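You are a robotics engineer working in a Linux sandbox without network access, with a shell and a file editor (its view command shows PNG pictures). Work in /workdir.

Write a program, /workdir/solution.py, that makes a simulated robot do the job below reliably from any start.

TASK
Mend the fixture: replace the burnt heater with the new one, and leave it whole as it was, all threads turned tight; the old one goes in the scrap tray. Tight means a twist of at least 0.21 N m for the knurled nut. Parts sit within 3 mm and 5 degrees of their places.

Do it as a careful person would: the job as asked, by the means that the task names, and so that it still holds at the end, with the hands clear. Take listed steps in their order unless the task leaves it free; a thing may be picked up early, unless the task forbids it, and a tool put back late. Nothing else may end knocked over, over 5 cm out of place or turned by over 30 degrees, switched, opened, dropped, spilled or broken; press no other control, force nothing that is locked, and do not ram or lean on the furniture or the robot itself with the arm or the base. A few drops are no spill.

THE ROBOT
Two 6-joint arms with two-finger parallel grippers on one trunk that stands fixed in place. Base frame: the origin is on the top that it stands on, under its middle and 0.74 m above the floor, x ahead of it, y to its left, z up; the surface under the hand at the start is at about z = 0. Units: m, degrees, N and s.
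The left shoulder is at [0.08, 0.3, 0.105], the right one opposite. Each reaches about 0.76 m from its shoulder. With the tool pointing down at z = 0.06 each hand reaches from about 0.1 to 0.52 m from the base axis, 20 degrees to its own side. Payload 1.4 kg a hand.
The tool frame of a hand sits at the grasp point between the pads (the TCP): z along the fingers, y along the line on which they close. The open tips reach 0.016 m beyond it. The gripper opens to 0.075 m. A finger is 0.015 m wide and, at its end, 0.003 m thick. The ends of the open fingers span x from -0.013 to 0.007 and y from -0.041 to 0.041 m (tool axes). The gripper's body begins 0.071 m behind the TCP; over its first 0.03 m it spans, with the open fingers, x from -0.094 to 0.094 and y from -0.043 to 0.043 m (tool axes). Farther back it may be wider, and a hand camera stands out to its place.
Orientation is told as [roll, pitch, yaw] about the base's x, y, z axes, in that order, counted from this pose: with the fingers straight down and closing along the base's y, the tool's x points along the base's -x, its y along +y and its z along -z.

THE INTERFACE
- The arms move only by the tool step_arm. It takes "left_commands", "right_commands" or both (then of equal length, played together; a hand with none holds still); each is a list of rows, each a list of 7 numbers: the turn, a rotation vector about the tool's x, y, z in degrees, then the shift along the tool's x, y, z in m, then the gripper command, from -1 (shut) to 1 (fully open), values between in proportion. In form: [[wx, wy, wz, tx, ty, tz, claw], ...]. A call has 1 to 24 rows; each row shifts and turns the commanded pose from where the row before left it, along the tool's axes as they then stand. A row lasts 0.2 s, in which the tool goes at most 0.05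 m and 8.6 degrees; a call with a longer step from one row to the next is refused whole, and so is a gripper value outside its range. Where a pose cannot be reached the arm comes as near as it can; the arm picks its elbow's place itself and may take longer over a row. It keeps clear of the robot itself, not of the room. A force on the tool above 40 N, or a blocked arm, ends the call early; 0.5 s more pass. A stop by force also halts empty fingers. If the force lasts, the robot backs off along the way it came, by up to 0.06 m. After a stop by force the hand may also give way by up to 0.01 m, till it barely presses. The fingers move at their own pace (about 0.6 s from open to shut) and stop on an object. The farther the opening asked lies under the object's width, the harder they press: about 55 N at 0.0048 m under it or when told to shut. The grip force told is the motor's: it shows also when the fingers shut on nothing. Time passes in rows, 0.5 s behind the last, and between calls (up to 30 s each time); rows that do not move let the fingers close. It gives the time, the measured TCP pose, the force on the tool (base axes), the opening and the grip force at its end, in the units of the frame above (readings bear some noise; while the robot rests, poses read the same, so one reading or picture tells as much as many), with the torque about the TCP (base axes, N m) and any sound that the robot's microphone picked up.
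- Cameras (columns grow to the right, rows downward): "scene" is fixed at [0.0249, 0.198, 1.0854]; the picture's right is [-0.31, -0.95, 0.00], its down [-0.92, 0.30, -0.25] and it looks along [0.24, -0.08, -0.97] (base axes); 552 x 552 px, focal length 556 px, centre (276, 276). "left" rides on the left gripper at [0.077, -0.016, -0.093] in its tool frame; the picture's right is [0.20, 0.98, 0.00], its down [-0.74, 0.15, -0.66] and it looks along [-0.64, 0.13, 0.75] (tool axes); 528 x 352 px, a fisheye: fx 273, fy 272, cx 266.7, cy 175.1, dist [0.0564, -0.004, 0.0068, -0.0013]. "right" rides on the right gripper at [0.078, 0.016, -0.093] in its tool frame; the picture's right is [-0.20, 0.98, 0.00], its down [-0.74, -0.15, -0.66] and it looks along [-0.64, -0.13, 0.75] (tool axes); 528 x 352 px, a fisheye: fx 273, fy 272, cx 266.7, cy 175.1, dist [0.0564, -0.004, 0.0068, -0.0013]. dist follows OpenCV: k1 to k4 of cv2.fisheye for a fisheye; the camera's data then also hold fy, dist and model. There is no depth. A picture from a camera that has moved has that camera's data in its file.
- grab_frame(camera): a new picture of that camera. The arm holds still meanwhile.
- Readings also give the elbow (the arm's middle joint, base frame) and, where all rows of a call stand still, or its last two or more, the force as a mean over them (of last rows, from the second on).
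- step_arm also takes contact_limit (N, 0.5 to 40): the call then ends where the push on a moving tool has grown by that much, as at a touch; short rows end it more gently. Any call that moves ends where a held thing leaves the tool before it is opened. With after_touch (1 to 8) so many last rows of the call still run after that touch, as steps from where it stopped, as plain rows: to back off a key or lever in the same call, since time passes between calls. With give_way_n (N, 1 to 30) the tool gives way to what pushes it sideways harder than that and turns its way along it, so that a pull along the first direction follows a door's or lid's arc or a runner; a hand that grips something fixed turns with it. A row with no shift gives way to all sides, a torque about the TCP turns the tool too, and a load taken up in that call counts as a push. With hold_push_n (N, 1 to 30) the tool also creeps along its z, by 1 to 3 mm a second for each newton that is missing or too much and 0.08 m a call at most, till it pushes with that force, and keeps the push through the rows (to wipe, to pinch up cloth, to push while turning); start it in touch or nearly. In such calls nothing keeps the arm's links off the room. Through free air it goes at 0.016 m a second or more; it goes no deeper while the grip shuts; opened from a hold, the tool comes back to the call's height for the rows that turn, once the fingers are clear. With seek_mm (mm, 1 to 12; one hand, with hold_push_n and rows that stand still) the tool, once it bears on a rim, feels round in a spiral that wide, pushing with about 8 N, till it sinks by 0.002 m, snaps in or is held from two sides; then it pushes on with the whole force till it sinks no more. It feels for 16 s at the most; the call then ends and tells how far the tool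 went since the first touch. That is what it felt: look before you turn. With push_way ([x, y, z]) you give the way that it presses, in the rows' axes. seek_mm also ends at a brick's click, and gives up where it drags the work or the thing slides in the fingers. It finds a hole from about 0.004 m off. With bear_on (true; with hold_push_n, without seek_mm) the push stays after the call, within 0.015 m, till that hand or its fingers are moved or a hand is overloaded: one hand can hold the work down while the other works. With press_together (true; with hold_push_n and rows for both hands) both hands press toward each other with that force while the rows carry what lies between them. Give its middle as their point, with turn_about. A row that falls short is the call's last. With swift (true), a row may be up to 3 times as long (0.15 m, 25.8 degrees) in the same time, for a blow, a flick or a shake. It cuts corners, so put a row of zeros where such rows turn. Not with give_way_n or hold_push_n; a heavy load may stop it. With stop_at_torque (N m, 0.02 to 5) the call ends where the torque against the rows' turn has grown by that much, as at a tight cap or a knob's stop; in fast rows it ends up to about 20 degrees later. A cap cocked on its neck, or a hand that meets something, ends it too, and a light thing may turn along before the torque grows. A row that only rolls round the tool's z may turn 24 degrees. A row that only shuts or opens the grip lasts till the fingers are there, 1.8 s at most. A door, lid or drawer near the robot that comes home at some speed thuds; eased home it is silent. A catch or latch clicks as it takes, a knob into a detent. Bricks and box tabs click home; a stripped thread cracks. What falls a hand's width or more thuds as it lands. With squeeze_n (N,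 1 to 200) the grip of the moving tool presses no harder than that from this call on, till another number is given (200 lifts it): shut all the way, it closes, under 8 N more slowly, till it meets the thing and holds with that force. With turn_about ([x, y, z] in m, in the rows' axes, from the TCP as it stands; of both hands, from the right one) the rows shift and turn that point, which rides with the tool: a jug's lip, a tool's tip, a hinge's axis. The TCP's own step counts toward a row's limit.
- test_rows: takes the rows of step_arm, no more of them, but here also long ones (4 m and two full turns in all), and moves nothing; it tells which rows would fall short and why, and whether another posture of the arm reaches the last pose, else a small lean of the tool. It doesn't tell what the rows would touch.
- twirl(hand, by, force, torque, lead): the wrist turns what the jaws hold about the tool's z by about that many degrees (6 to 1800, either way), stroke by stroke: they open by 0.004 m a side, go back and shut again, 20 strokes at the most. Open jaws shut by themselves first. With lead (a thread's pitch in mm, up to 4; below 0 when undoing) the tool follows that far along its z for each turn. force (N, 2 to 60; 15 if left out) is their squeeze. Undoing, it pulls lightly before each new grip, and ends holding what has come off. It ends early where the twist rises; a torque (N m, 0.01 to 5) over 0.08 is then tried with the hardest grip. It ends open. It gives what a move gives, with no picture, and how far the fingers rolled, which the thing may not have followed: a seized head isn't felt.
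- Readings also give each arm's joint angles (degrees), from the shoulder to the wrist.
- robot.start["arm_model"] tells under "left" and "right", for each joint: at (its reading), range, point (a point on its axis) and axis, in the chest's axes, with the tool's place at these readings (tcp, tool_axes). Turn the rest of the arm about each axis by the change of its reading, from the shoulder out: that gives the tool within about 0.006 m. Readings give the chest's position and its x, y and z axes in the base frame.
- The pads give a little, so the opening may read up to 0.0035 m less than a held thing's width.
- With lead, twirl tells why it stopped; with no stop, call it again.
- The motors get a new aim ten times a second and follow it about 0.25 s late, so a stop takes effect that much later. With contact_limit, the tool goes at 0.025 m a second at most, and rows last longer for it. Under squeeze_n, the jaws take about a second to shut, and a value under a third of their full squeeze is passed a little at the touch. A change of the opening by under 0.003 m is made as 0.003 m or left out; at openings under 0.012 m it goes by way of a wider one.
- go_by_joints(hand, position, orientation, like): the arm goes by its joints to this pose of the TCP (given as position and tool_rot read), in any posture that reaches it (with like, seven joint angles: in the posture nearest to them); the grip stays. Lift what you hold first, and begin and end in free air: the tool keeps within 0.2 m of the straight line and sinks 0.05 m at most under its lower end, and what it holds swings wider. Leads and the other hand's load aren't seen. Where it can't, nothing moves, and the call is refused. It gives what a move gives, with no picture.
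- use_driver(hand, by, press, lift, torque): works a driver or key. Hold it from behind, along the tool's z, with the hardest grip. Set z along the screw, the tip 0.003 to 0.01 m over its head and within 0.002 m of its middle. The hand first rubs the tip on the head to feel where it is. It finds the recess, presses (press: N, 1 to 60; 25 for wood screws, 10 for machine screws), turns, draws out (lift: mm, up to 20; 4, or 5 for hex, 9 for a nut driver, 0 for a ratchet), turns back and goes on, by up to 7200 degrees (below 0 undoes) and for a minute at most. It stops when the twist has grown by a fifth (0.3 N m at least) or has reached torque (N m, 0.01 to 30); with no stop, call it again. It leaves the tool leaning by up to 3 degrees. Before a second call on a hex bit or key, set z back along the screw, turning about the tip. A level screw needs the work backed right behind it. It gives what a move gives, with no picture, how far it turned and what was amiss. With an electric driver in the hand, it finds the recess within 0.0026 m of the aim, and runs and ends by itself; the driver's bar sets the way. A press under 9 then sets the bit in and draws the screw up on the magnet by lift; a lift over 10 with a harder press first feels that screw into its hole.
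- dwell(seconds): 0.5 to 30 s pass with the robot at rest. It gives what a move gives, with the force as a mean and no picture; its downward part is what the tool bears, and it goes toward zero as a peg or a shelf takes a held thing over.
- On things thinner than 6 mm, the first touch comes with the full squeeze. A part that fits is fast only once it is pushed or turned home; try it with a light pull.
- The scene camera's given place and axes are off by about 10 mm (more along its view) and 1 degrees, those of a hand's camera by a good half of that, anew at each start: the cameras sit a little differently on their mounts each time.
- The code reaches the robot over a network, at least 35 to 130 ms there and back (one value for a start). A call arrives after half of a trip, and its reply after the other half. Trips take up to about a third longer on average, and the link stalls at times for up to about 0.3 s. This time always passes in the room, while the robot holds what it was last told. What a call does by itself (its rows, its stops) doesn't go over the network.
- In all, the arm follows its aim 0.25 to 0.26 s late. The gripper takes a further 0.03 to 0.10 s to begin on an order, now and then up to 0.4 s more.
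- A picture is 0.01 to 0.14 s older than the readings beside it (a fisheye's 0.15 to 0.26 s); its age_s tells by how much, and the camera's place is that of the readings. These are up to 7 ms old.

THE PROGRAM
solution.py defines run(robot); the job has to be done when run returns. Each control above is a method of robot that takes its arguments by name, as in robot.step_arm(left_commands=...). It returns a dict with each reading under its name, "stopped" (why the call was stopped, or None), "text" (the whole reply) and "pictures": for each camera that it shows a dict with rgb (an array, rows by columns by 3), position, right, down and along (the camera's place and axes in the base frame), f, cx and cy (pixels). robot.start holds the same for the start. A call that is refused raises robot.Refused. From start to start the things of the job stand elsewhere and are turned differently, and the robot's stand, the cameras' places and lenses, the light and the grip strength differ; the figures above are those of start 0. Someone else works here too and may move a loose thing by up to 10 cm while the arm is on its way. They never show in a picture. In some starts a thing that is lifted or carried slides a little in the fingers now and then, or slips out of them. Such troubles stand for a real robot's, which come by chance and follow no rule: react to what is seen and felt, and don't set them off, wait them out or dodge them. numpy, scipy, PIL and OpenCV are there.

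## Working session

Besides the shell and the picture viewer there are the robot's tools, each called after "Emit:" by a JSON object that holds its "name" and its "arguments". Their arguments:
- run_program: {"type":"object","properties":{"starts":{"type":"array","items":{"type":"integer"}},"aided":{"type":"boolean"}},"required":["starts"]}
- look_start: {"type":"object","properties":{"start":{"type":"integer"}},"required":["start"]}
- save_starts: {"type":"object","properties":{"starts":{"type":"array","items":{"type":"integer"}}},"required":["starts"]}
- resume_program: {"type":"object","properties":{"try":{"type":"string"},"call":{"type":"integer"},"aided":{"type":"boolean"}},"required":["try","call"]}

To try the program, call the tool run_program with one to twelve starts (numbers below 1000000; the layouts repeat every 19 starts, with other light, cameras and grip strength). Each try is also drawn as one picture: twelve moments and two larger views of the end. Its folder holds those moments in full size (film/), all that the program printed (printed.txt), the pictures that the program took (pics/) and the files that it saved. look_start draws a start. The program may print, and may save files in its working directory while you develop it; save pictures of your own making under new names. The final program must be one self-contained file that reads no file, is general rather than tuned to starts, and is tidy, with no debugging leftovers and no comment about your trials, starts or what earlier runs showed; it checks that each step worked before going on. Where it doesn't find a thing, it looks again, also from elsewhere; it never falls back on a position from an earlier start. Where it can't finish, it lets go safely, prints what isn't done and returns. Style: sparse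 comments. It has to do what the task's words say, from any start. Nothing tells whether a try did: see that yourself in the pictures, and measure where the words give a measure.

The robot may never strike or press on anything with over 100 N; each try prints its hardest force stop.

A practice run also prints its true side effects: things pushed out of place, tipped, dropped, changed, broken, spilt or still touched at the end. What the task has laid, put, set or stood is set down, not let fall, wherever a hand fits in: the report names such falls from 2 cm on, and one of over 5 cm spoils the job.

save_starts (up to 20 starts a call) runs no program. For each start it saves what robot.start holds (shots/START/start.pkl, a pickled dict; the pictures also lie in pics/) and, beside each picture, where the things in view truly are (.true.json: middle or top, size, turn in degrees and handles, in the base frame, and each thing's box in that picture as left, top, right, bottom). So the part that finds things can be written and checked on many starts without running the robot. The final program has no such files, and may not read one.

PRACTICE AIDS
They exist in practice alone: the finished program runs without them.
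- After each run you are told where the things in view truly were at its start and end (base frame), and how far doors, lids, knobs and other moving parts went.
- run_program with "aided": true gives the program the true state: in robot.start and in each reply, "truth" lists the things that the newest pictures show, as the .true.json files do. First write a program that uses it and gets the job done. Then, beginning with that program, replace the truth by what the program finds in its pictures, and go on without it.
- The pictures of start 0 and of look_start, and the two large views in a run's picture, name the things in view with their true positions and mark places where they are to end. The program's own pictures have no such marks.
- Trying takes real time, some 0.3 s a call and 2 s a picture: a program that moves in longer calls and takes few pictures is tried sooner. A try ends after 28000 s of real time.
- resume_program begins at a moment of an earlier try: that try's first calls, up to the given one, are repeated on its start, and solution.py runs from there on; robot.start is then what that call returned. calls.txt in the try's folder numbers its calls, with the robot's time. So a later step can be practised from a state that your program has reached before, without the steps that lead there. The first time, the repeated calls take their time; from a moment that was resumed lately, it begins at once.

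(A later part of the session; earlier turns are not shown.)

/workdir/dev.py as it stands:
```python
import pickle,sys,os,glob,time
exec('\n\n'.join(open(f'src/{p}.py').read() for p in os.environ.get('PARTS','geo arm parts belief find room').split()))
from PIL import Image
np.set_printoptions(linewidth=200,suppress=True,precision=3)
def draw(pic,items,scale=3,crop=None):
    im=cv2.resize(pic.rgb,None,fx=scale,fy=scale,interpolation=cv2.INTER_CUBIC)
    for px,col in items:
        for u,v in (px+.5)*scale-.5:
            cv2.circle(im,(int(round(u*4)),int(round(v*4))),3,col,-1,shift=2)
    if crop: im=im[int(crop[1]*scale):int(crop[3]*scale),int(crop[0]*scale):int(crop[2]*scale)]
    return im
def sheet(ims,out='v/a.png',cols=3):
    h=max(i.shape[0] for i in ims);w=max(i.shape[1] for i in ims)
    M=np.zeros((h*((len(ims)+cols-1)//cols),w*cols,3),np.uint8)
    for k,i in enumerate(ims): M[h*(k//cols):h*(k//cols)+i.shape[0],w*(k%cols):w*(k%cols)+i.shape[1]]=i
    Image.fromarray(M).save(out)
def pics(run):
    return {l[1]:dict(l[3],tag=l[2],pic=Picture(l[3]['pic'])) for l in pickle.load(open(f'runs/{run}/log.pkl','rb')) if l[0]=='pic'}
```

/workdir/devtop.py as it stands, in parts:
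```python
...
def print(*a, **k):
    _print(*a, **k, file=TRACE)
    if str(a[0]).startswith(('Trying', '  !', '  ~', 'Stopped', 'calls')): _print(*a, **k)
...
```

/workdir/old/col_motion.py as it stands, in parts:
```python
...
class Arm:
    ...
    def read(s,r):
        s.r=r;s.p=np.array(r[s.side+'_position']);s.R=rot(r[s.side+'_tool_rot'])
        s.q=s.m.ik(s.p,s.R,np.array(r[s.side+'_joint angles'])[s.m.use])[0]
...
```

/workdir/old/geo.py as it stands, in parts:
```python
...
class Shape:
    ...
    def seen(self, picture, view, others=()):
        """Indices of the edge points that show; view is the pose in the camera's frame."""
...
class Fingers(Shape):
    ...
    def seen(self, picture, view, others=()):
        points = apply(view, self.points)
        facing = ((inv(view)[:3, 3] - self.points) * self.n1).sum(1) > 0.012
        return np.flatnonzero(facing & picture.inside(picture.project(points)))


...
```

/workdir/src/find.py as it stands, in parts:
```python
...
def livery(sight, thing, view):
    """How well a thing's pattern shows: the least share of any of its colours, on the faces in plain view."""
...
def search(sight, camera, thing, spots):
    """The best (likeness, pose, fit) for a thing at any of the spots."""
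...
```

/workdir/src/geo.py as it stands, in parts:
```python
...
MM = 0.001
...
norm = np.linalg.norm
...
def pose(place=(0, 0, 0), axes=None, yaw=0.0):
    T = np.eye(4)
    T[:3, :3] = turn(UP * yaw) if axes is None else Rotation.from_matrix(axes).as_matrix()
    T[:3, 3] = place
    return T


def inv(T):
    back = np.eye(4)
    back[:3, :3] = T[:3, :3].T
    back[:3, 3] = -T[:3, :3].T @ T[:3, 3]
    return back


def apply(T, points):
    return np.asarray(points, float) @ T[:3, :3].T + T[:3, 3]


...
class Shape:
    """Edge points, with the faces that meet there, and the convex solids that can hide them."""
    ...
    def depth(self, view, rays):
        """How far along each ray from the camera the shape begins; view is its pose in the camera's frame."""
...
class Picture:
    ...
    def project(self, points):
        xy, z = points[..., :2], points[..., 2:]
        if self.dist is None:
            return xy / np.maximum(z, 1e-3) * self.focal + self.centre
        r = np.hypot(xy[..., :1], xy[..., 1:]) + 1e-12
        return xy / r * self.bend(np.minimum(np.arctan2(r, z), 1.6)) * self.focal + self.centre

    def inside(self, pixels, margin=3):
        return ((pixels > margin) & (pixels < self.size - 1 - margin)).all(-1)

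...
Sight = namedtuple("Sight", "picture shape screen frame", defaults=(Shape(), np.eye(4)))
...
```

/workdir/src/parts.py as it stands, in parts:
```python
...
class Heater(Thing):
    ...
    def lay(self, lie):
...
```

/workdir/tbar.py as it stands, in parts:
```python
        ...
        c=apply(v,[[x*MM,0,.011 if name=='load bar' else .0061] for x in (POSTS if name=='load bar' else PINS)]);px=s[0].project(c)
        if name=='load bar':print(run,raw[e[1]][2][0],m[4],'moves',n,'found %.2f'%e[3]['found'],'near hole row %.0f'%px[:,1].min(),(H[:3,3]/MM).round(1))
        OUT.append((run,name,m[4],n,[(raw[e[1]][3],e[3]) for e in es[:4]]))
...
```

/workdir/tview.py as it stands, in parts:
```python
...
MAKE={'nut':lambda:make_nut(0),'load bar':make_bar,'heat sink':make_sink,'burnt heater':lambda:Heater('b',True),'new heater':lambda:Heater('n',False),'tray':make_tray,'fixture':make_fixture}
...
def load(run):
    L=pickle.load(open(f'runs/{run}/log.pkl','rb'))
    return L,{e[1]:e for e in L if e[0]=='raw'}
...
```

```bash
cd /workdir && grep -n -A75 "STEP 5" runs/038_start3024/trace.txt | cut -c1-220 | grep -v "settled\|contact move" | head -90; ls runs/038_start3024; cat runs/038_start3024/printed.txt
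```

```text
145:STEP 5 scrap the burnt heater
146-252 483s TAKE burnt heater right lie 0 slant False
147-    255 r fixture seen 0.64/466  d [-0.2 -0.8  0.2] [-0.2  0.   0. ] at [  3.4  -0.7 161.7] v 0.7
148-    257 r fixture seen 0.61/667  d [0.2 0.  0.2] [0.  0.  0.1] at [-1.1  0.5 75.9] v 0.5
150-    262 r fixture seen 0.57/750  d [-0.2 -0.2 -0.1] [-0.   0.1 -0.1] at [-0.4  0.  47.4] v 0.5
153-    268 hold 0.48 0.46/69 [-1.6  0.  28.2] slid [-1.5  0.   0.7] [-0.  -0.9  0. ]
154-    268 r fixture seen 0.63/604  d [-0.2 -0.3 -1.4] [0. 0. 0.] at [-0.1  0.9 65.9] v 0.5
155-  ~ 272 heard: thud
156-  ~ dropped 272 burnt heater from [ 320.5 -356.9] [([0.336, -0.351, 0.03], -114.0, 18)]
157-Trying again: test drop
158-    277 r fixture seen 0.54/291  d [-0.3 -0.5 -0.7] [0.  0.1 0.1] at [-118.3    0.2  163.7] v 0.9
159-    277 r search burnt heater NONE lie 0 likes ['0:0.40', '1:0.41']
160-    279 r fixture seen 0.43/294  d [ 0.3 -0.6 -0.3] [-0.1  0.  -0.1] at [-118.8   -0.3  160. ] v 1.0
161-    279 r search burnt heater NONE lie 0 likes ['0:0.00', '1:0.00']
162-    282 r fixture seen 0.49/94  d [ 0.3  0.6 -0.4] [ 0.2 -0.1  0.1] at [-120.7    4.1  159.9] v 1.0
163-    282 r search burnt heater (array([ 333.4, -544.2]), 89) lie 1 likes ['0:0.45', '1:0.48']
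164-    284 r fixture NOT SEEN 0.70/6  d [0. 0. 0.] [0. 0. 0.] at [-257.1   31.1  160.9] v 2.2
165-    284 r tray seen 0.75/142  d [ 1.1 -1.1  2. ] [0.1 0.5 0. ] at [  2.2  -0.7 162.9] v 1.1
166-    285 r fixture NOT SEEN 0.70/6  d [0. 0. 0.] [0. 0. 0.] at [-257.    31.6  162.8] v 1.6
167-    285 r burnt heater NOT SEEN 0.15/53  d [0. 0. 0.] [0. 0. 0.] at [ 44.7  30.  162.8] v 4.3
168-    285 r search burnt heater NONE lie 1 likes ['1:0.27', '0:0.27']
169-    287 r fixture NOT SEEN 0.00/0  d [0. 0. 0.] [0. 0. 0.] at [-276.3   28.8  159.1] v 2.0
170-    287 r search burnt heater NONE lie 1 likes ['1:0.27', '0:0.27']
171-    289 r fixture seen 0.55/67  d [ 0.2 -0.4 -0.1] [-0.   0.1 -0.2] at [-276.6   29.5  156.6] v 1.6
172-    289 r search burnt heater NONE lie 1 likes ['1:0.00', '0:0.06']
173-    292 r fixture NOT SEEN 0.00/0  d [0. 0. 0.] [0. 0. 0.] at [-277.8   31.7  160.1] v 2.3
174-    292 r search burnt heater NONE lie 1 likes ['1:0.28', '0:0.28']
175-    293 s search burnt heater NONE lie 1 likes ['1:0.18', '0:0.18']
176-    295 r fixture seen 0.49/440  d [-0.7 -0.4 -0.3] [-0.   0.1 -0. ] at [-57.6  50.6 158.4] v 0.8
177-    295 r search burnt heater NONE lie 1 likes ['1:0.40', '0:0.42']
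178-    296 s search burnt heater NONE lie 1 likes ['1:0.28', '0:0.25']
179-    298 r fixture seen 0.51/325  d [-0.   0.4 -0.4] [0.1 0.  0.2] at [-56.6  52.9 160.3] v 0.8
180-    298 r search burnt heater NONE lie 1 likes ['1:0.21', '0:0.22']
181-    300 r fixture seen 0.54/406  d [ 0.  -0.3  0.6] [-0.1 -0.1 -0.1] at [118.2 127.1 163.3] v 1.0
182-    300 r search burnt heater NONE lie 1 likes ['1:0.00', '0:0.00']
183-    301 s search burnt heater (array([ 271.2, -549.3]), 89) lie 0 likes ['1:0.27', '0:0.45']
184-Trying again: the burnt heater wasn't where expected
185-    304 r fixture NOT SEEN 0.70/8  d [0. 0. 0.] [0. 0. 0.] at [-264.8   35.1  162.6] v 2.2
186-    304 r tray seen 0.70/116  d [-0.2  0.8  1.4] [0.3 0.5 0.1] at [ -5.6   3.8 164. ] v 1.1
187-    305 r fixture NOT SEEN 0.72/8  d [0. 0. 0.] [0. 0. 0.] at [-265.1   36.5  163.7] v 1.7
188-    305 r burnt heater seen 0.27/56  d [ 0.4  0.  -0. ] [ 0.1 -0.  -1.4] at [ 42.2 -27.3 163.7] v 1.5
189-STEP 6 put in the new heater
190-305 587s TAKE new heater right lie 0 slant False
191-    307 r fixture seen 0.45/103  d [ 0.6  0.3 -0. ] [ 0.1 -0.2 -0. ] at [-141.3    4.   159.8] v 1.0
192-    307 r new heater seen 0.49/55 lie 0 livery 1.00 d [ 2.2 -1.4 -0.3] [ 0.  -0.  -3.2] at [  3.4  -3.5 159.5] v 1.1
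193-    309 r fixture seen 0.48/171  d [ 0.7 -0.2  0. ] [-0.1 -0.3  0.1] at [-144.9    5.2   58.8] v 0.7
194-    309 r new heater seen 0.63/66 lie 0 livery 0.11 d [ 1.4 -0.3  0.1] [-0.   0.  -0.5] at [ 1.3 -2.7 58.9] v 0.7
196-    314 r fixture seen 0.56/199  d [ 0.2  0.1 -0.2] [ 0.  -0.1  0. ] at [-145.2    8.7   28.4] v 0.7
197-    314 r new heater seen 0.75/60 lie 0 livery 1.00 d [-0.5 -0.2  0.1] [0.  0.  0.4] at [ 0.2  0.7 28.5] v 0.6
200-    320 hold 0.57 0.58/72 [ 0.5 -0.  27.4] slid [-0.3 -0.  -0.6] [-0.1 -1.2 -0. ]
201-    320 r fixture seen 0.49/184  d [ 0.2  0.2 -1.1] [ 0.1 -0.1 -0.1] at [-145.8    9.9   42.2] v 0.7
202-    321 hold 0.62 0.62/72 [ 0.4  0.  27.2] slid [-0.   0.  -0.1] [-0.1 -0.2  0. ]
203-    321 r fixture seen 0.50/181  d [-0.2 -0.  -0.1] [-0. -0. -0.] at [-146.1    9.5   43.6] v 0.6
204-321 609s INSERT new heater
205-  ! at [('new heater', [0.3377, -0.4056, 0.1055])]
206-  ! 322 step_arm stopped in row 3 (right hand): the held thing left the tool; the commanded pose is now the measured one []
207-Trying again: stopped in row 3 (right hand): the held thing left the tool; the commanded pose is now the measured one
208-  ! truth [('new heater', [0.34, -0.396, 0.014], 177.0, 0)]
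209-    327 r fixture seen 0.48/245  d [-0.7 -0.3 -0.8] [ 0.   0.1 -0. ] at [-148.     8.4  161. ] v 1.0
210-    327 r search new heater (array([ 324.1, -388.5]), 88) lie 0 likes ['0:0.54', '1:0.12', '2:0.00']
211-327 619s TAKE new heater right lie 0 slant False
212-    329 r fixture seen 0.42/88  d [ 0.6  0.8 -0.3] [ 0.2 -0.2 -0. ] at [-145.    10.4  158.3] v 1.1
213-    329 r new heater seen 0.44/48 lie 0 livery 1.00 d [-0.2  0.2 -0.3] [ 0.  -0.   0.4] at [  0.8   0.9 158. ] v 1.1
214-    331 r fixture seen 0.47/168  d [ 0.4 -0.1  0.5] [-0.1 -0.2  0. ] at [-146.4    9.4   59.4] v 0.7
215-    331 r new heater seen 0.61/69 lie 0 livery 0.27 d [ 1.1 -0.1  0.2] [-0.   0.  -0.1] at [ 0.7 -0.3 59.6] v 0.7
217-    334 r fixture seen 0.51/202  d [ 0.3 -0.2 -0.2] [-0. -0.  0.] at [-147.4    7.7   27.4] v 0.7
218-    334 r new heater seen 0.74/59 lie 0 livery 0.50 d [ 0.  -0.   0.2] [-0.   0.1  0.3] at [-0.3 -2.  27.6] v 0.6
calls.txt
ck_0_0.bin
ck_1_17.bin
ck_2_102.bin
ck_3_194.bin
ck_4_224.bin
ck_5_252.bin
ck_6_305.bin
film
film.png
log.pkl
pics
printed.txt
solution.py
trace.txt
  ~ 272 heard: thud
  ~ dropped 272 burnt heater from [ 320.5 -356.9] [([0.336, -0.351, 0.03], -114.0, 18)]
Trying again: test drop
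Trying again: the burnt heater wasn't where expected
  ! at [('new heater', [0.3377, -0.4056, 0.1055])]
  ! 322 step_arm stopped in row 3 (right hand): the held thing left the tool; the commanded pose is now the measured one []
Trying again: stopped in row 3 (right hand): the held thing left the tool; the commanded pose is now the measured one
  ! truth [('new heater', [0.34, -0.396, 0.014], 177.0, 0)]
  ~ dropped 347 new heater from [ 323.  -336.1] [([0.342, -0.421, 0.016], -172.0, 90)]
Trying again: test drop
  ! at [('new heater', [0.1191, -0.6453, 0.1134])]
  ! 402 step_arm stopped in row 5 (right hand): the held thing left the tool; the commanded pose is now the measured one []
Trying again: stopped in row 5 (right hand): the held thing left the tool; the commanded pose is now the measured one
  ! truth [('new heater', [0.117, -0.609, 0.016], 114.0, 90)]
Stopped Trouble("can't find the new heater")
calls 476 sim 913.0 real 877
```

```bash
cd /workdir && cat tview.py | head -50; python3 tview.py 038_start3024:277:raw 038_start3024:282:raw 038_start3024:305:raw 038_start3024:301:raw && ls -la v/a.png
```

```text
import os
os.environ['PARTS']='geo arm parts belief find room cell'
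exec(open('dev.py').read())
MAKE={'nut':lambda:make_nut(0),'load bar':make_bar,'heat sink':make_sink,'burnt heater':lambda:Heater('b',True),'new heater':lambda:Heater('n',False),'tray':make_tray,'fixture':make_fixture}
TH={k:f() for k,f in MAKE.items()}
def load(run):
    L=pickle.load(open(f'runs/{run}/log.pkl','rb'))
    return L,{e[1]:e for e in L if e[0]=='raw'}
def sight_of(e,raw):
    d=e[3];pic=Picture(raw[e[1]][3]);shape=TH[e[2]].shape;screen=Shape()
    if e[0]=='fit' and e[2]=='fixture':
        for n,s in d['seated']: shape=shape+TH[n].shape.moved(s)
    if d.get('mount') is not None:
        screen=fingers(d['gap'],d['mount'][1,3]).bulk(MM).moved(inv(d['mount']))
        if d.get('load'): screen=screen+TH[d['load'][0]].shape.bulk(2*MM).moved(inv(d['mount'])@d['load'][1])
    return pic,shape,screen
def overlay(sight,view,scale=2):
    pic,shape,screen=sight
    i=shape.showing(pic,view,screen)
    px,nm,w=pic.outline(apply(view,shape.points[i]),shape.steps[i]@view[:3,:3].T)
    o,s=pic.edges_near(px,nm,2);f=(s*np.exp(-.5*o**2)).max(1)
    return draw(pic,[(px[f>.35],(0,255,0)),(px[f<=.35],(255,0,0))],scale)
if __name__=='__main__':
    ims=[]
    for a in sys.argv[1:]:
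        run,call,name=a.split(':');L,raw=load(run)
        if name=='raw': ims.append(cv2.resize(raw[int(call)][3]['rgb'],None,fx=2,fy=2,interpolation=cv2.INTER_CUBIC));continue
        e=[e for e in L if e[0] in('fit','hold') and e[1]==int(call) and name in e[2]][-1]
        ims.append(overlay(sight_of(e,raw),e[3]['view']))
    sheet(ims,cols=2)
-rw-r--r-- 1 agent agent 3172847 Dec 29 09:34 v/a.png
```

View /workdir/v/a.png

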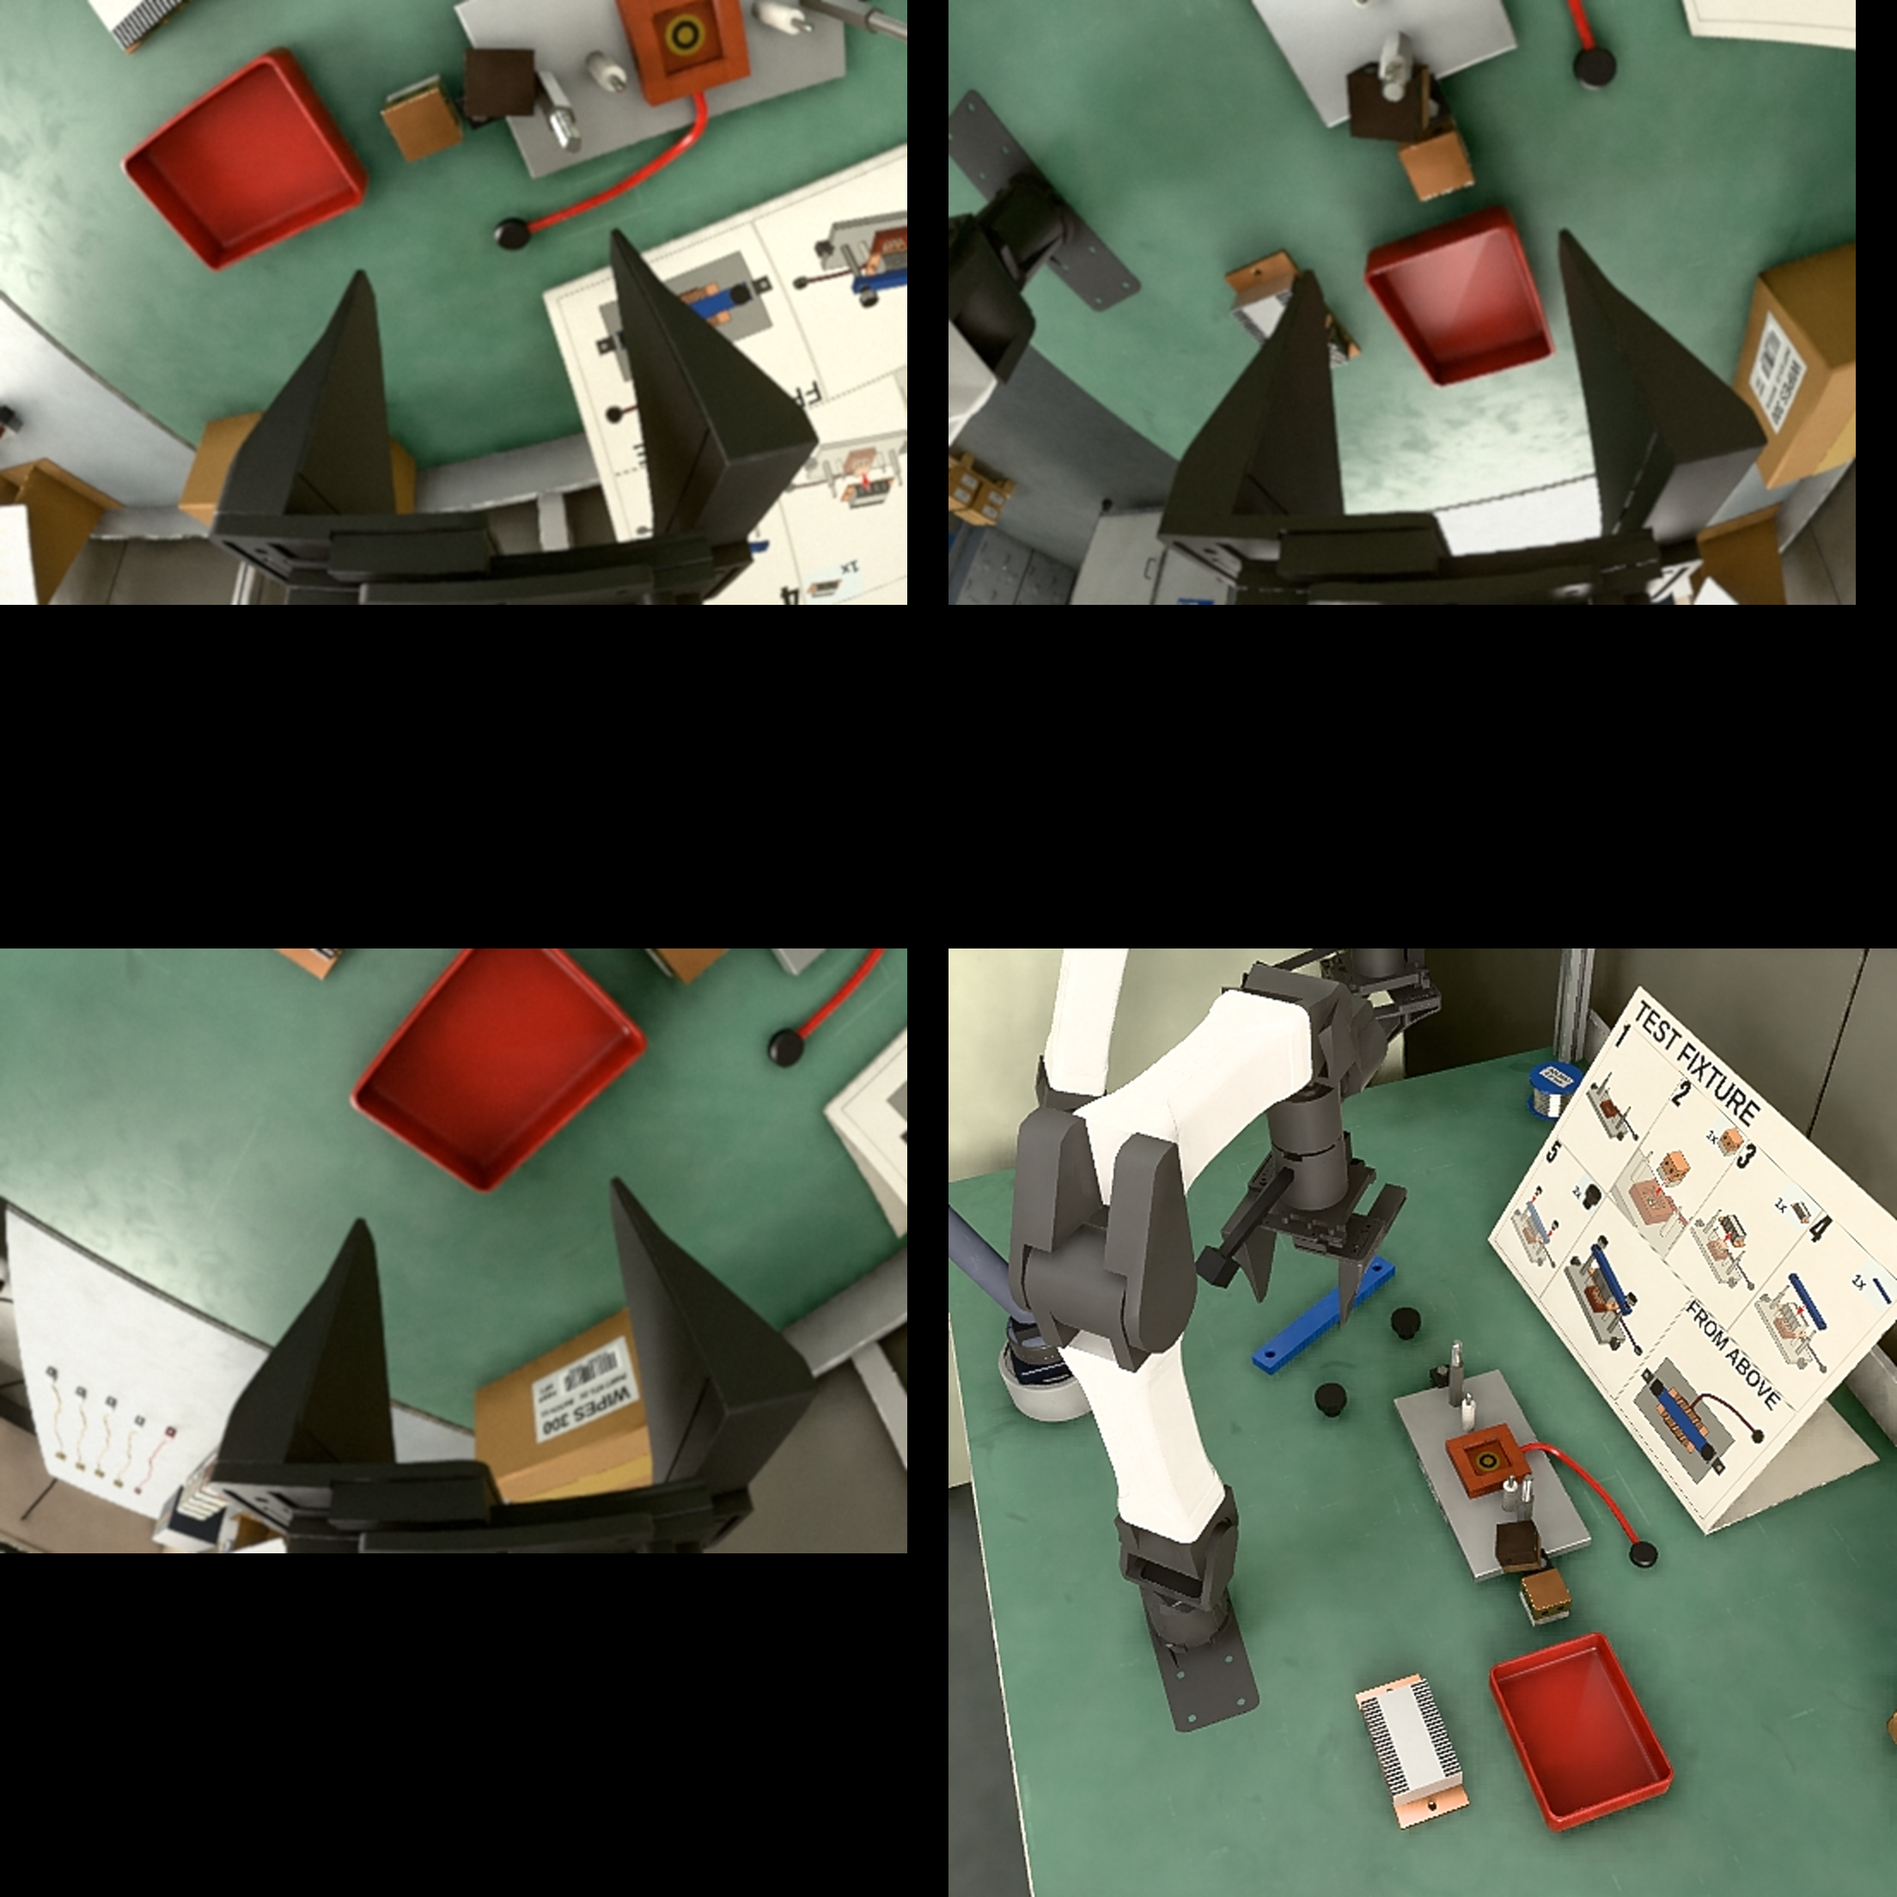

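```bash
cd /workdir && f() { grep -v "settled\|contact move\|fixture seen\|fixture NOT" | cut -c1-170; }; echo 3024; sed -n '/^ *! 402/,$p' runs/038_start3024/trace.txt | f | head -50; echo 3029; sed -n '/dropped.*new heater/,$p' runs/038_start3029/trace.txt | f | head -40
```

```text
3024
  ! 402 step_arm stopped in row 5 (right hand): the held thing left the tool; the commanded pose is now the measured one []
Trying again: stopped in row 5 (right hand): the held thing left the tool; the commanded pose is now the measured one
  ! truth [('new heater', [0.117, -0.609, 0.016], 114.0, 90)]
    407 r search new heater NONE lie 0 likes ['0:0.36', '1:0.11', '2:0.06']
    409 r search new heater NONE lie 0 likes ['0:0.26', '1:0.07', '2:0.04']
    412 r search new heater (array([ 104.9, -608.2]), 25) lie 2 likes ['0:0.03', '1:0.23', '2:0.45']
412 751s TAKE new heater right lie 2 slant False
    414 r new heater NOT SEEN 0.52/48 lie 2 livery 0.40 d [0. 0. 0.] [0. 0. 0.] at [  0.2   0.9 158.9] v 4.0
    414 r search new heater NONE lie 2 likes ['2:0.06', '0:0.36', '1:0.08']
    416 r search new heater NONE lie 2 likes ['2:0.05', '0:0.31', '1:0.08']
    418 r search new heater NONE lie 2 likes ['2:0.04', '0:0.26', '1:0.07']
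    421 r search new heater NONE lie 2 likes ['2:0.10', '0:0.21', '1:0.23']
    422 s search new heater NONE lie 2 likes ['2:0.14', '0:0.18', '1:0.17']
    425 r search new heater NONE lie 2 likes ['2:0.00', '0:0.08', '1:0.36']
    426 s search new heater NONE lie 2 likes ['2:0.00', '0:0.02', '1:0.11']
    428 r search new heater NONE lie 2 likes ['2:0.23', '0:0.05', '1:0.29']
    430 r search new heater NONE lie 2 likes ['2:0.00', '0:0.00', '1:0.00']
    431 s search new heater NONE lie 2 likes ['2:0.00', '0:0.02', '1:0.11']
    433 r search new heater NONE lie 2 likes ['2:0.00', '0:0.00', '1:0.00']
    437 l search new heater NONE lie 2 likes ['2:0.00', '0:0.00', '1:0.00']
    438 s search new heater NONE lie 2 likes ['2:0.00', '0:0.02', '1:0.11']
    440 l search new heater NONE lie 2 likes ['2:0.00', '0:0.00', '1:0.00']
    442 l search new heater NONE lie 2 likes ['2:0.11', '0:0.00', '1:0.00']
    443 s search new heater NONE lie 2 likes ['2:0.00', '0:0.02', '1:0.11']
    445 l search new heater NONE lie 2 likes ['2:0.00', '0:0.00', '1:0.00']
    448 r search new heater NONE lie 2 likes ['2:0.05', '0:0.31', '1:0.08']
    450 r search new heater NONE lie 2 likes ['2:0.01', '0:0.23', '1:0.10']
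    453 r search new heater NONE lie 2 likes ['2:0.09', '0:0.19', '1:0.25']
    454 s search new heater NONE lie 2 likes ['2:0.21', '0:0.07', '1:0.20']
    457 r search new heater NONE lie 2 likes ['2:0.02', '0:0.03', '1:0.03']
    458 s search new heater NONE lie 2 likes ['2:0.20', '0:0.15', '1:0.13']
    460 r search new heater NONE lie 2 likes ['2:0.20', '0:0.04', '1:0.08']
    462 r search new heater NONE lie 2 likes ['2:0.00', '0:0.00', '1:0.00']
    463 s search new heater NONE lie 2 likes ['2:0.14', '0:0.07', '1:0.18']
    465 r search new heater NONE lie 2 likes ['2:0.00', '0:0.00', '1:0.00']
    468 l search new heater NONE lie 2 likes ['2:0.00', '0:0.00', '1:0.13']
    469 s search new heater NONE lie 2 likes ['2:0.17', '0:0.10', '1:0.14']
    471 l search new heater NONE lie 2 likes ['2:0.00', '0:0.00', '1:0.01']
    473 l search new heater NONE lie 2 likes ['2:0.00', '0:0.03', '1:0.00']
    474 s search new heater NONE lie 2 likes ['2:0.17', '0:0.12', '1:0.09']
    476 l search new heater NONE lie 2 likes ['2:0.00', '0:0.00', '1:0.00']
Traceback (most recent call last):
  File "solution.py", line 1794, in run
    R.job = job; work(job, name)
                 ~~~~^^^^^^^^^^^
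  File "solution.py", line 1829, in work
    job.persist(*step[1:])
    ~~~~~~~~~~~^^^^^^^^^^^
  File "solution.py", line 1665, in persist
    return action(*parts)
3029
  ~ dropped 304 new heater from [ 322.3 -330.4] [([0.238, -0.358, 0.02], -6.0, 90)]
Trying again: test drop
    309 r search new heater NONE lie 0 likes ['0:0.07', '1:0.07', '2:0.00']
    311 r search new heater NONE lie 0 likes ['0:0.00', '1:0.05', '2:0.00']
    314 r search new heater NONE lie 0 likes ['0:0.03', '1:0.08', '2:0.01']
    315 s search new heater NONE lie 0 likes ['0:0.03', '1:0.17', '2:0.10']
    317 r search new heater NONE lie 0 likes ['0:0.05', '1:0.11', '2:0.01']
    318 s search new heater NONE lie 0 likes ['0:0.13', '1:0.30', '2:0.14']
    320 r search new heater NONE lie 0 likes ['0:0.05', '1:0.04', '2:0.04']
    322 r search new heater NONE lie 0 likes ['0:0.00', '1:0.11', '2:0.00']
    323 s search new heater NONE lie 0 likes ['0:0.01', '1:0.20', '2:0.27']
    325 r search new heater NONE lie 0 likes ['0:0.00', '1:0.02', '2:0.00']
    329 l search new heater NONE lie 0 likes ['0:0.00', '1:0.00', '2:0.00']
    330 s search new heater NONE lie 0 likes ['0:0.12', '1:0.29', '2:0.11']
    332 l search new heater NONE lie 0 likes ['0:0.00', '1:0.00', '2:0.00']
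    334 l search new heater (array([ 167.7, -389.6]), 44) lie 0 likes ['0:0.52', '1:0.30', '2:0.42']
334 626s TAKE new heater right lie 0 slant False
    337 r search new heater NONE lie 0 likes ['0:0.04', '1:0.06', '2:0.00']
    339 r search new heater NONE lie 0 likes ['0:0.00', '1:0.03', '2:0.13']
    342 r search new heater NONE lie 0 likes ['0:0.28', '1:0.04', '2:0.00']
    343 s search new heater NONE lie 0 likes ['0:0.09', '1:0.17', '2:0.20']
    345 r search new heater NONE lie 0 likes ['0:0.06', '1:0.13', '2:0.00']
    346 s search new heater NONE lie 0 likes ['0:0.09', '1:0.23', '2:0.12']
    348 r search new heater NONE lie 0 likes ['0:0.15', '1:0.09', '2:0.07']
    350 r search new heater NONE lie 0 likes ['0:0.00', '1:0.03', '2:0.00']
    351 s search new heater NONE lie 0 likes ['0:0.16', '1:0.18', '2:0.15']
    353 r search new heater NONE lie 0 likes ['0:0.00', '1:0.00', '2:0.00']
    356 l search new heater NONE lie 0 likes ['0:0.00', '1:0.00', '2:0.00']
    357 s search new heater NONE lie 0 likes ['0:0.01', '1:0.22', '2:0.12']
    359 l search new heater NONE lie 0 likes ['0:0.00', '1:0.00', '2:0.00']
    361 l search new heater (array([ 164.2, -363.3]), 36) lie 1 likes ['0:0.50', '1:0.53', '2:0.39']
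Trying again: the new heater is out of reach
362 685s TAKE new heater right lie 1 slant False
    365 r search new heater NONE lie 1 likes ['1:0.04', '0:0.04', '2:0.00']
    367 r search new heater NONE lie 1 likes ['1:0.01', '0:0.00', '2:0.00']
    370 r search new heater NONE lie 1 likes ['1:0.08', '0:0.26', '2:0.00']
    371 s search new heater NONE lie 1 likes ['1:0.19', '0:0.04', '2:0.19']
    373 r search new heater NONE lie 1 likes ['1:0.14', '0:0.06', '2:0.00']
    374 s search new heater NONE lie 1 likes ['1:0.23', '0:0.00', '2:0.12']
    376 r search new heater NONE lie 1 likes ['1:0.10', '0:0.17', '2:0.04']
```

```bash
cd /workdir && f() { grep -v "settled\|contact move\|fixture seen\|fixture NOT" | cut -c1-170; }; echo 3020; sed -n '/dropped.*burnt heater/,$p' runs/038_start3020/trace.txt | f | head -70
```

```text
3020
  ~ dropped 275 burnt heater from [ 264.9 -131.1] [([0.4, -0.192, 0.014], -40.0, 2)]
Trying again: test drop
    280 r search burnt heater (array([ 389.7, -181.9]), 142) lie 0 likes ['0:0.65', '1:0.58']
    282 r tray NOT SEEN 0.02/160  d [0. 0. 0.] [0. 0. 0.] at [  0.2  -1.4 161.3] v 3.1
    282 r search tray (array([ 473.3, -212.4]), 58) lie 0 likes ['0:0.61']
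Trying again: the tray wasn't where expected
283 532s TAKE burnt heater right lie 0 slant False
    285 r burnt heater seen 0.56/58  d [ 0.  -0.6  0.1] [-0.  -0.   0.2] at [ -0.4  -2.2 160.3] v 1.3
    287 r burnt heater seen 0.62/74  d [ 0.4  0.1 -0. ] [ 0.  -0.   0.1] at [ 1.   1.3 59.9] v 0.7
    291 r burnt heater seen 0.46/109  d [0.3 0.2 0.1] [ 0.   0.  -0.1] at [ 1.3  0.4 27.5] v 0.6
    298 hold 0.37 0.37/77 [ 0.2 -0.1 27.2] slid [-0.4 -0.1 -0.2] [-0.   0.2 -0. ]
    301 hold 0.68 0.68/77 [-0.2 -0.2 27.6] slid [-0.4 -0.1  0.4] [ 0.1 -0.3 -0.1]
    301 r tray seen 0.72/102  d [1.2 0.2 0.9] [-0.2 -0.1  0.1] at [  3.5  -2.6 159.7] v 1.0
301 557s SET DOWN burnt heater [ 473.4 -213.7    4. ] 148
    304 hold 0.48 0.48/77 [-0.1 -0.1 27.6] slid [-0.2 -0.   0.3] [-0. -0. -0.]
307 568s LET GO burnt heater
    312 r burnt heater seen 0.52/89  d [-0.9 -0.  -0.8] [ 0.1 -0.1 -0.3] at [-1.  -0.9 66.8] v 0.9
    315 r tray seen 0.69/109  d [0.1 0.  0.9] [-0.2 -0.   0.2] at [  0.8  -0.6 159.5] v 1.1
    316 r burnt heater seen 0.63/64  d [ 0.8 -0.4  0.1] [ 0.  -0.   0.2] at [ -0.9  -2.2 155.7] v 1.0
STEP 6 put in the new heater
316 579s TAKE new heater right lie 0 slant False
    318 r new heater seen 0.55/58 lie 0 livery 1.00 d [ 1.4 -0.9 -0.1] [ 0.  -0.1 -0.5] at [  1.1   1.1 160.9] v 1.4
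    320 r new heater seen 0.60/92 lie 0 livery 1.00 d [0.4 2.4 0.4] [ 0.3 -0.  -0.2] at [-0.3  2.3 57.5] v 0.9
    325 r new heater seen 0.65/88 lie 0 livery 1.00 d [-0.6  0.6  0.1] [ 0.3 -0.   0.1] at [-0.7  0.1 29.9] v 0.7
    332 hold 0.58 0.58/79 [ 0.2 -0.2 28.2] slid [-0.3 -0.2 -0.8] [ 0.2 -0.2 -0.1]
    333 hold 0.56 0.56/71 [ 0.3 -0.2 28. ] slid [ 0.1 -0.1 -0.1] [ 0.2 -0.   0. ]
333 602s INSERT new heater
  ~ 337 heard: thud
  ~ dropped 337 new heater from [ 325.  -326.9] [([0.378, -0.358, 0.016], 103.0, 90)]
Trying again: test drop
  ~ 339 heard: thud, thud, thud
    342 r search new heater (array([ 371.7, -349.1]), 103) lie 1 likes ['0:0.29', '1:0.57', '2:0.22']
342 615s TAKE new heater right lie 1 slant False
    344 r new heater seen 0.66/56 lie 1 livery 1.00 d [-0.4  0.2  0.1] [ 0.  -0.   0.3] at [ -0.1   0.3 162.7] v 1.2
    346 r new heater seen 0.68/91 lie 1 livery 1.00 d [ 1.2  1.  -0.8] [ 0.2 -0.2  0.8] at [ 1.2 -1.4 57.1] v 0.8
    352 r new heater seen 0.64/107 lie 1 livery 1.00 d [0.6 0.1 0.4] [ 0.  -0.1  0.5] at [ 0.   1.3 29.2] v 0.7
    359 hold 0.74 0.73/74 [-0.9 -0.1 27.3] slid [-1.  -0.1 -0.4] [ 0.1 -0.1 -0.1]
    360 hold 0.75 0.75/74 [-0.8 -0.2 27.3] slid [ 0.  -0.  -0.1] [ 0.1 -0.  -0. ]
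361 639s SET DOWN new heater [ 262.3 -153.     0. ] 131
    365 hold 0.66 0.66/74 [-0.7 -0.1 27.1] slid [ 0.1  0.  -0.2] [ 0.  -0.1  0.1]
367 652s LET GO new heater
    372 r new heater seen 0.68/90 lie 1 livery 1.00 d [ 0.1 -0.1 -0.1] [-0. -0.  0.] at [-0.7  1.3 58. ] v 0.6
372 657s TAKE new heater right lie 1 slant True
    375 r new heater seen 0.69/57 lie 1 livery 1.00 d [ 0.3 -0.4 -0.1] [-0.  -0.  -0.4] at [-12.7  -0.  159.8] v 0.9
    377 r new heater seen 0.70/77 lie 1 livery 0.10 d [-0.2 -0.1  0.1] [ 0.   0.  -0.2] at [-15.1  -1.5  58.5] v 0.6
    381 r new heater seen 0.69/77 lie 1 livery 0.10 d [0.1 0.  0.2] [0.1 0.  0.1] at [-9.8  2.  32.5] v 0.6
    390 hold 0.87 0.88/65 [-14.1  -0.1  30.9] slid [-0.  -0.1  1.3] [-0.1  1.8  0.1]
Traceback (most recent call last):
  File "solution.py", line 1794, in run
    R.job = job; work(job, name)
                 ~~~~^^^^^^^^^^^
  File "solution.py", line 1829, in work
    job.persist(*step[1:])
    ~~~~~~~~~~~^^^^^^^^^^^
  File "solution.py", line 1665, in persist
    return action(*parts)
  File "solution.py", line 1626, in put_in
    self.fetch_upright(arm, part)
    ~~~~~~~~~~~~~~~~~~^^^^^^^^^^^
  File "solution.py", line 1434, in fetch_upright
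    spot = self.room.leaning_spot(arm, part)
  File "solution.py", line 1029, in leaning_spot
    raise Trouble(f"there is no room to stand the {part.name} up")
<run_path>.Trouble: there is no room to stand the new heater up
Stopped Trouble('there is no room to stand the new heater up')
calls 391 sim 684.5 real 676
```

```bash
cd /workdir && cat > tcrop.py <<'E'
"""tcrop.py RUN:CALL... : crops round the truth-projected place of the searched thing"""
import os
os.environ['PARTS']='geo arm parts belief find room cell'
exec(open('dev.py').read())
from tview import load
ims=[]
for a in sys.argv[1:]:
    run,call,*name=a.split(':');L,raw=load(run)
    e=[e for e in L if e[0]=='search' and e[1]==int(call) and (not name or name[0] in e[2])][0]
    pic=Picture(raw[int(call)][3]);d=e[3]
    t=[t for t in d['truth'] or [] if e[2] in t['name']]
    if not t: print(a,'not in view');continue
    px=pic.project(apply(inv(d['camera']),np.array(t[0]['centre'])));print(a,t[0]['centre'],t[0]['yaw'],t[0]['tilt'],px.round())
    n=50 if pic.dist is not None else 25
    def crop(im): return cv2.resize(cv2.getRectSubPix(im,(2*n,2*n),tuple(map(float,px))),(300,300),interpolation=cv2.INTER_CUBIC)
    m=np.zeros_like(pic.rgb);c=pic.colours
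    m[c['table']]=(0,120,0);m[c['warm']&~c['table']]=(255,140,0);m[c['white']]=(255,255,255);m[c['red']]=(255,0,0)
    ims.append(np.vstack([crop(pic.rgb),crop(m)]))
Image.fromarray(np.hstack(ims)).save('v/a.png')
E
grep -n "import" dev.py | head; python3 tcrop.py 038_start3024:407 038_start3024:409 038_start3024:412 038_start3024:421 038_start3024:422 038_start3024:425
```

```text
1:import pickle,sys,os,glob,time
3:from PIL import Image
038_start3024:407 [0.117, -0.609, 0.016] 114.0 90 [293.  59.]
038_start3024:409 [0.117, -0.609, 0.016] 114.0 90 [292.  82.]
038_start3024:412 [0.117, -0.609, 0.016] 114.0 90 [262.  55.]
038_start3024:421 [0.117, -0.609, 0.016] 114.0 90 [278.  56.]
038_start3024:422 [0.117, -0.609, 0.016] 114.0 90 [258. 586.]
038_start3024:425 [0.117, -0.609, 0.016] 114.0 90 [-24.  26.]
```

View /workdir/v/a.png

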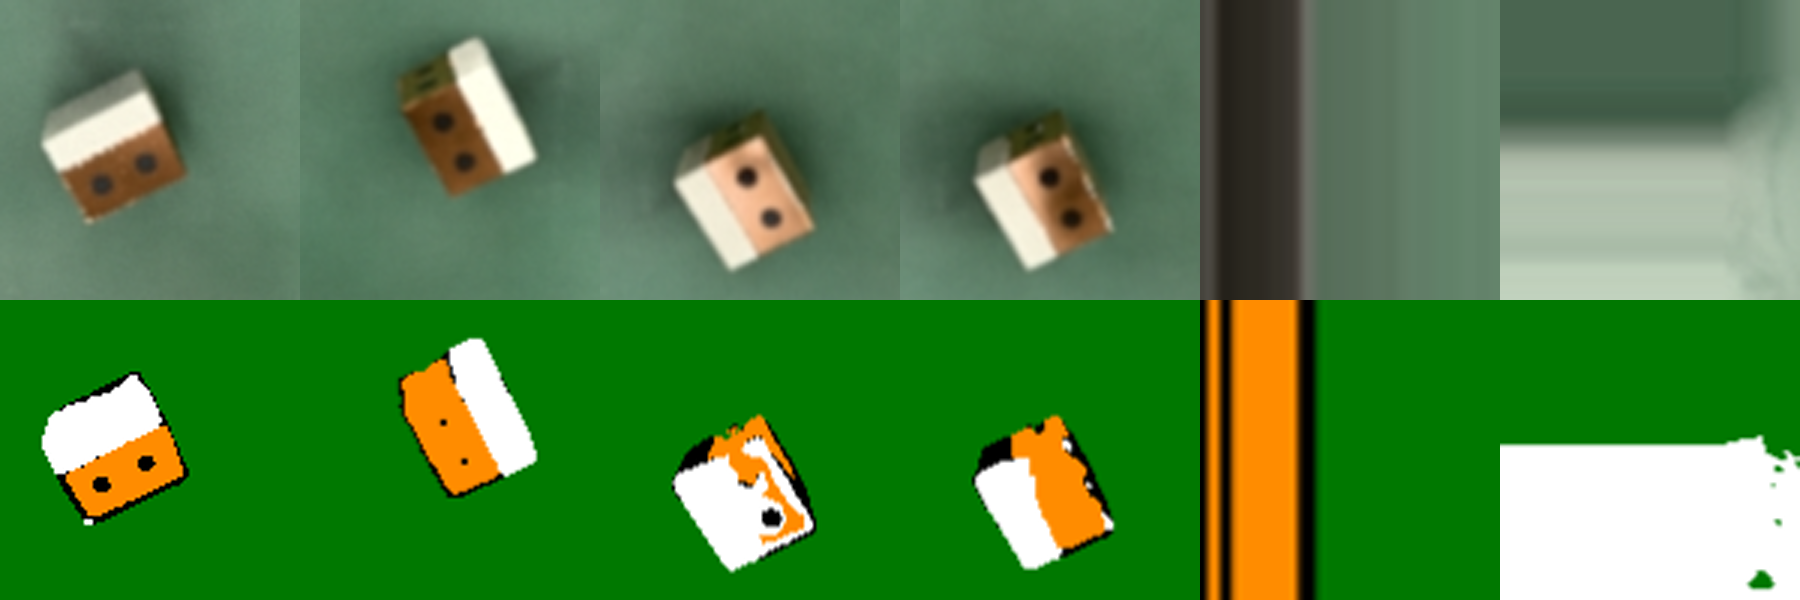

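```bash
cd /workdir && cat > tsearch.py <<'E'
"""tsearch.py RUNPREFIX [name]: replays logged searches with the current code, against the truth"""
import os
os.environ['PARTS']='geo arm parts belief find room cell'
exec(open('dev.py').read())
from tview import load,MAKE
import collections
def replay(run,only=None,name='heater'):
    L,raw=load(run);seen=set();out=[]
    for e in L:
        if e[0]!='search' or name not in e[2] or (e[1],e[2]) in seen or only and e[1] not in only: continue
        seen.add((e[1],e[2]));d=e[3]
        lies=[x[3]['lie'] for x in L if x[0]=='search' and x[1:3]==e[1:3]]
        pic=Picture(raw[e[1]][3]);res=[]
        for lie in sorted(set(lies)):
            g=MAKE[e[2]]();
            if lie: g.lay(lie)
            res.append((*search(Sight(pic,g.shape,Shape([],d['screen'])),d['camera'],g,d['spots'].astype(float)),g))
        t=[t for t in d['truth'] or [] if e[2] in t['name']]
        best=max(res,key=lambda r:r[0])
        err=norm(best[1][:2,3]-t[0]['centre'][:2])/MM if t and best[1] is not None else -1
        px=pic.project(apply(inv(d['camera']),np.array(t[0]['centre']))) if t else np.array([-1,-1.])
        vis=bool(t) and pic.inside(px,15) and Shape([],d['screen']).depth(np.eye(4),apply(inv(d['camera']),np.array(t[0]['centre']))[None])[0]>1
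        out.append(dict(run=run,call=e[1],name=e[2],cam=raw[e[1]][2],likes=[r[0] for r in res],lie=best[3].lie,like=best[0],err=err,vis=vis,truth=t and (t[0]['centre'],t[0]['tilt']),place=None if best[1] is None else best[1][:2,3]))
    return out
if __name__=='__main__':
    only=[int(c) for c in sys.argv[2:]]
    for run in sorted(os.listdir('runs')):
        if run.startswith(sys.argv[1]):
            for o in replay(run,only): print(o['run'][-4:],o['call'],o['name'][:3],o['cam'][0],np.round(o['likes'],2),'err %.0f'%o['err'],'vis' if o['vis'] else '',o['truth'])
E
cat > t.py <<'E'
from tsearch import *
import tsearch
_l=likeness
def lk(sight,thing,fit):
    v=_l(sight,thing,fit)
    if v>0.04: print('   lie',thing.lie,'found %.2f'%fit.found,'liv',[round(livery(sight,thing,fit.view@pose(yaw=k*np.pi/2)),2) for k in range(4)],'like %.2f'%v)
    return v
tsearch.likeness=lk
for o in replay('038_start3024',[407,409,412,421]): print(o['call'],o['err'])
E
python3 t.py
```

```text
   lie 0 found 0.56 liv [np.float64(0.7), np.float64(0.7), np.float64(0.7), np.float64(0.7)] like 0.36
   lie 1 found 0.44 liv [np.float64(0.4), np.float64(0.7), np.float64(0.4), np.float64(0.1)] like 0.10
   lie 1 found 0.34 liv [np.float64(0.4), np.float64(0.7), np.float64(0.4), np.float64(0.1)] like 0.07
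   lie 1 found 0.65 liv [1, np.float64(0.55), np.float64(0.27), np.float64(0.55)] like 0.65
   lie 2 found 0.56 liv [np.float64(0.4), np.float64(0.4), np.float64(0.4), np.float64(0.4)] like 0.06
   lie 0 found 0.40 liv [np.float64(0.7), np.float64(0.7), np.float64(0.7), np.float64(0.7)] like 0.26
   lie 1 found 0.30 liv [np.float64(0.5), np.float64(0.09), np.float64(0.4), 1] like 0.11
   lie 1 found 0.19 liv [np.float64(0.5), np.float64(0.52), np.float64(0.09), np.float64(0.52)] like 0.06
   lie 1 found 0.24 liv [np.float64(0.5), np.float64(0.67), np.float64(0.25), np.float64(0.43)] like 0.04
   lie 2 found 0.40 liv [np.float64(0.4), np.float64(0.4), np.float64(0.4), np.float64(0.4)] like 0.04
   lie 2 found 0.43 liv [np.float64(0.4), np.float64(0.4), np.float64(0.4), np.float64(0.4)] like 0.04
   lie 1 found 0.42 liv [np.float64(0.3), np.float64(0.3), np.float64(0.1), np.float64(0.1)] like 0.05
   lie 1 found 0.66 liv [np.float64(0.5), np.float64(0.1), np.float64(0.1), np.float64(0.3)] like 0.23
   lie 2 found 0.48 liv [np.float64(0.9), np.float64(0.9), np.float64(0.9), np.float64(0.9)] like 0.46
   lie 2 found 0.41 liv [np.float64(0.7), np.float64(0.7), np.float64(0.7), np.float64(0.7)] like 0.28
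   lie 0 found 0.44 liv [np.float64(0.6), np.float64(0.6), np.float64(0.6), np.float64(0.6)] like 0.21
   lie 1 found 0.41 liv [np.float64(0.64), np.float64(0.9), np.float64(0.4), np.float64(0.09)] like 0.23
   lie 1 found 0.39 liv [np.float64(0.6), np.float64(0.8), np.float64(0.3), np.float64(0.09)] like 0.20
   lie 1 found 0.32 liv [np.float64(0.64), np.float64(0.43), np.float64(0.44), np.float64(0.14)] like 0.12
   lie 2 found 0.44 liv [np.float64(0.5), np.float64(0.5), np.float64(0.5), np.float64(0.5)] like 0.10
407 11.577284305843131
409 11.532688111144685
412 12.505333479442788
421 12.632511476393873
```

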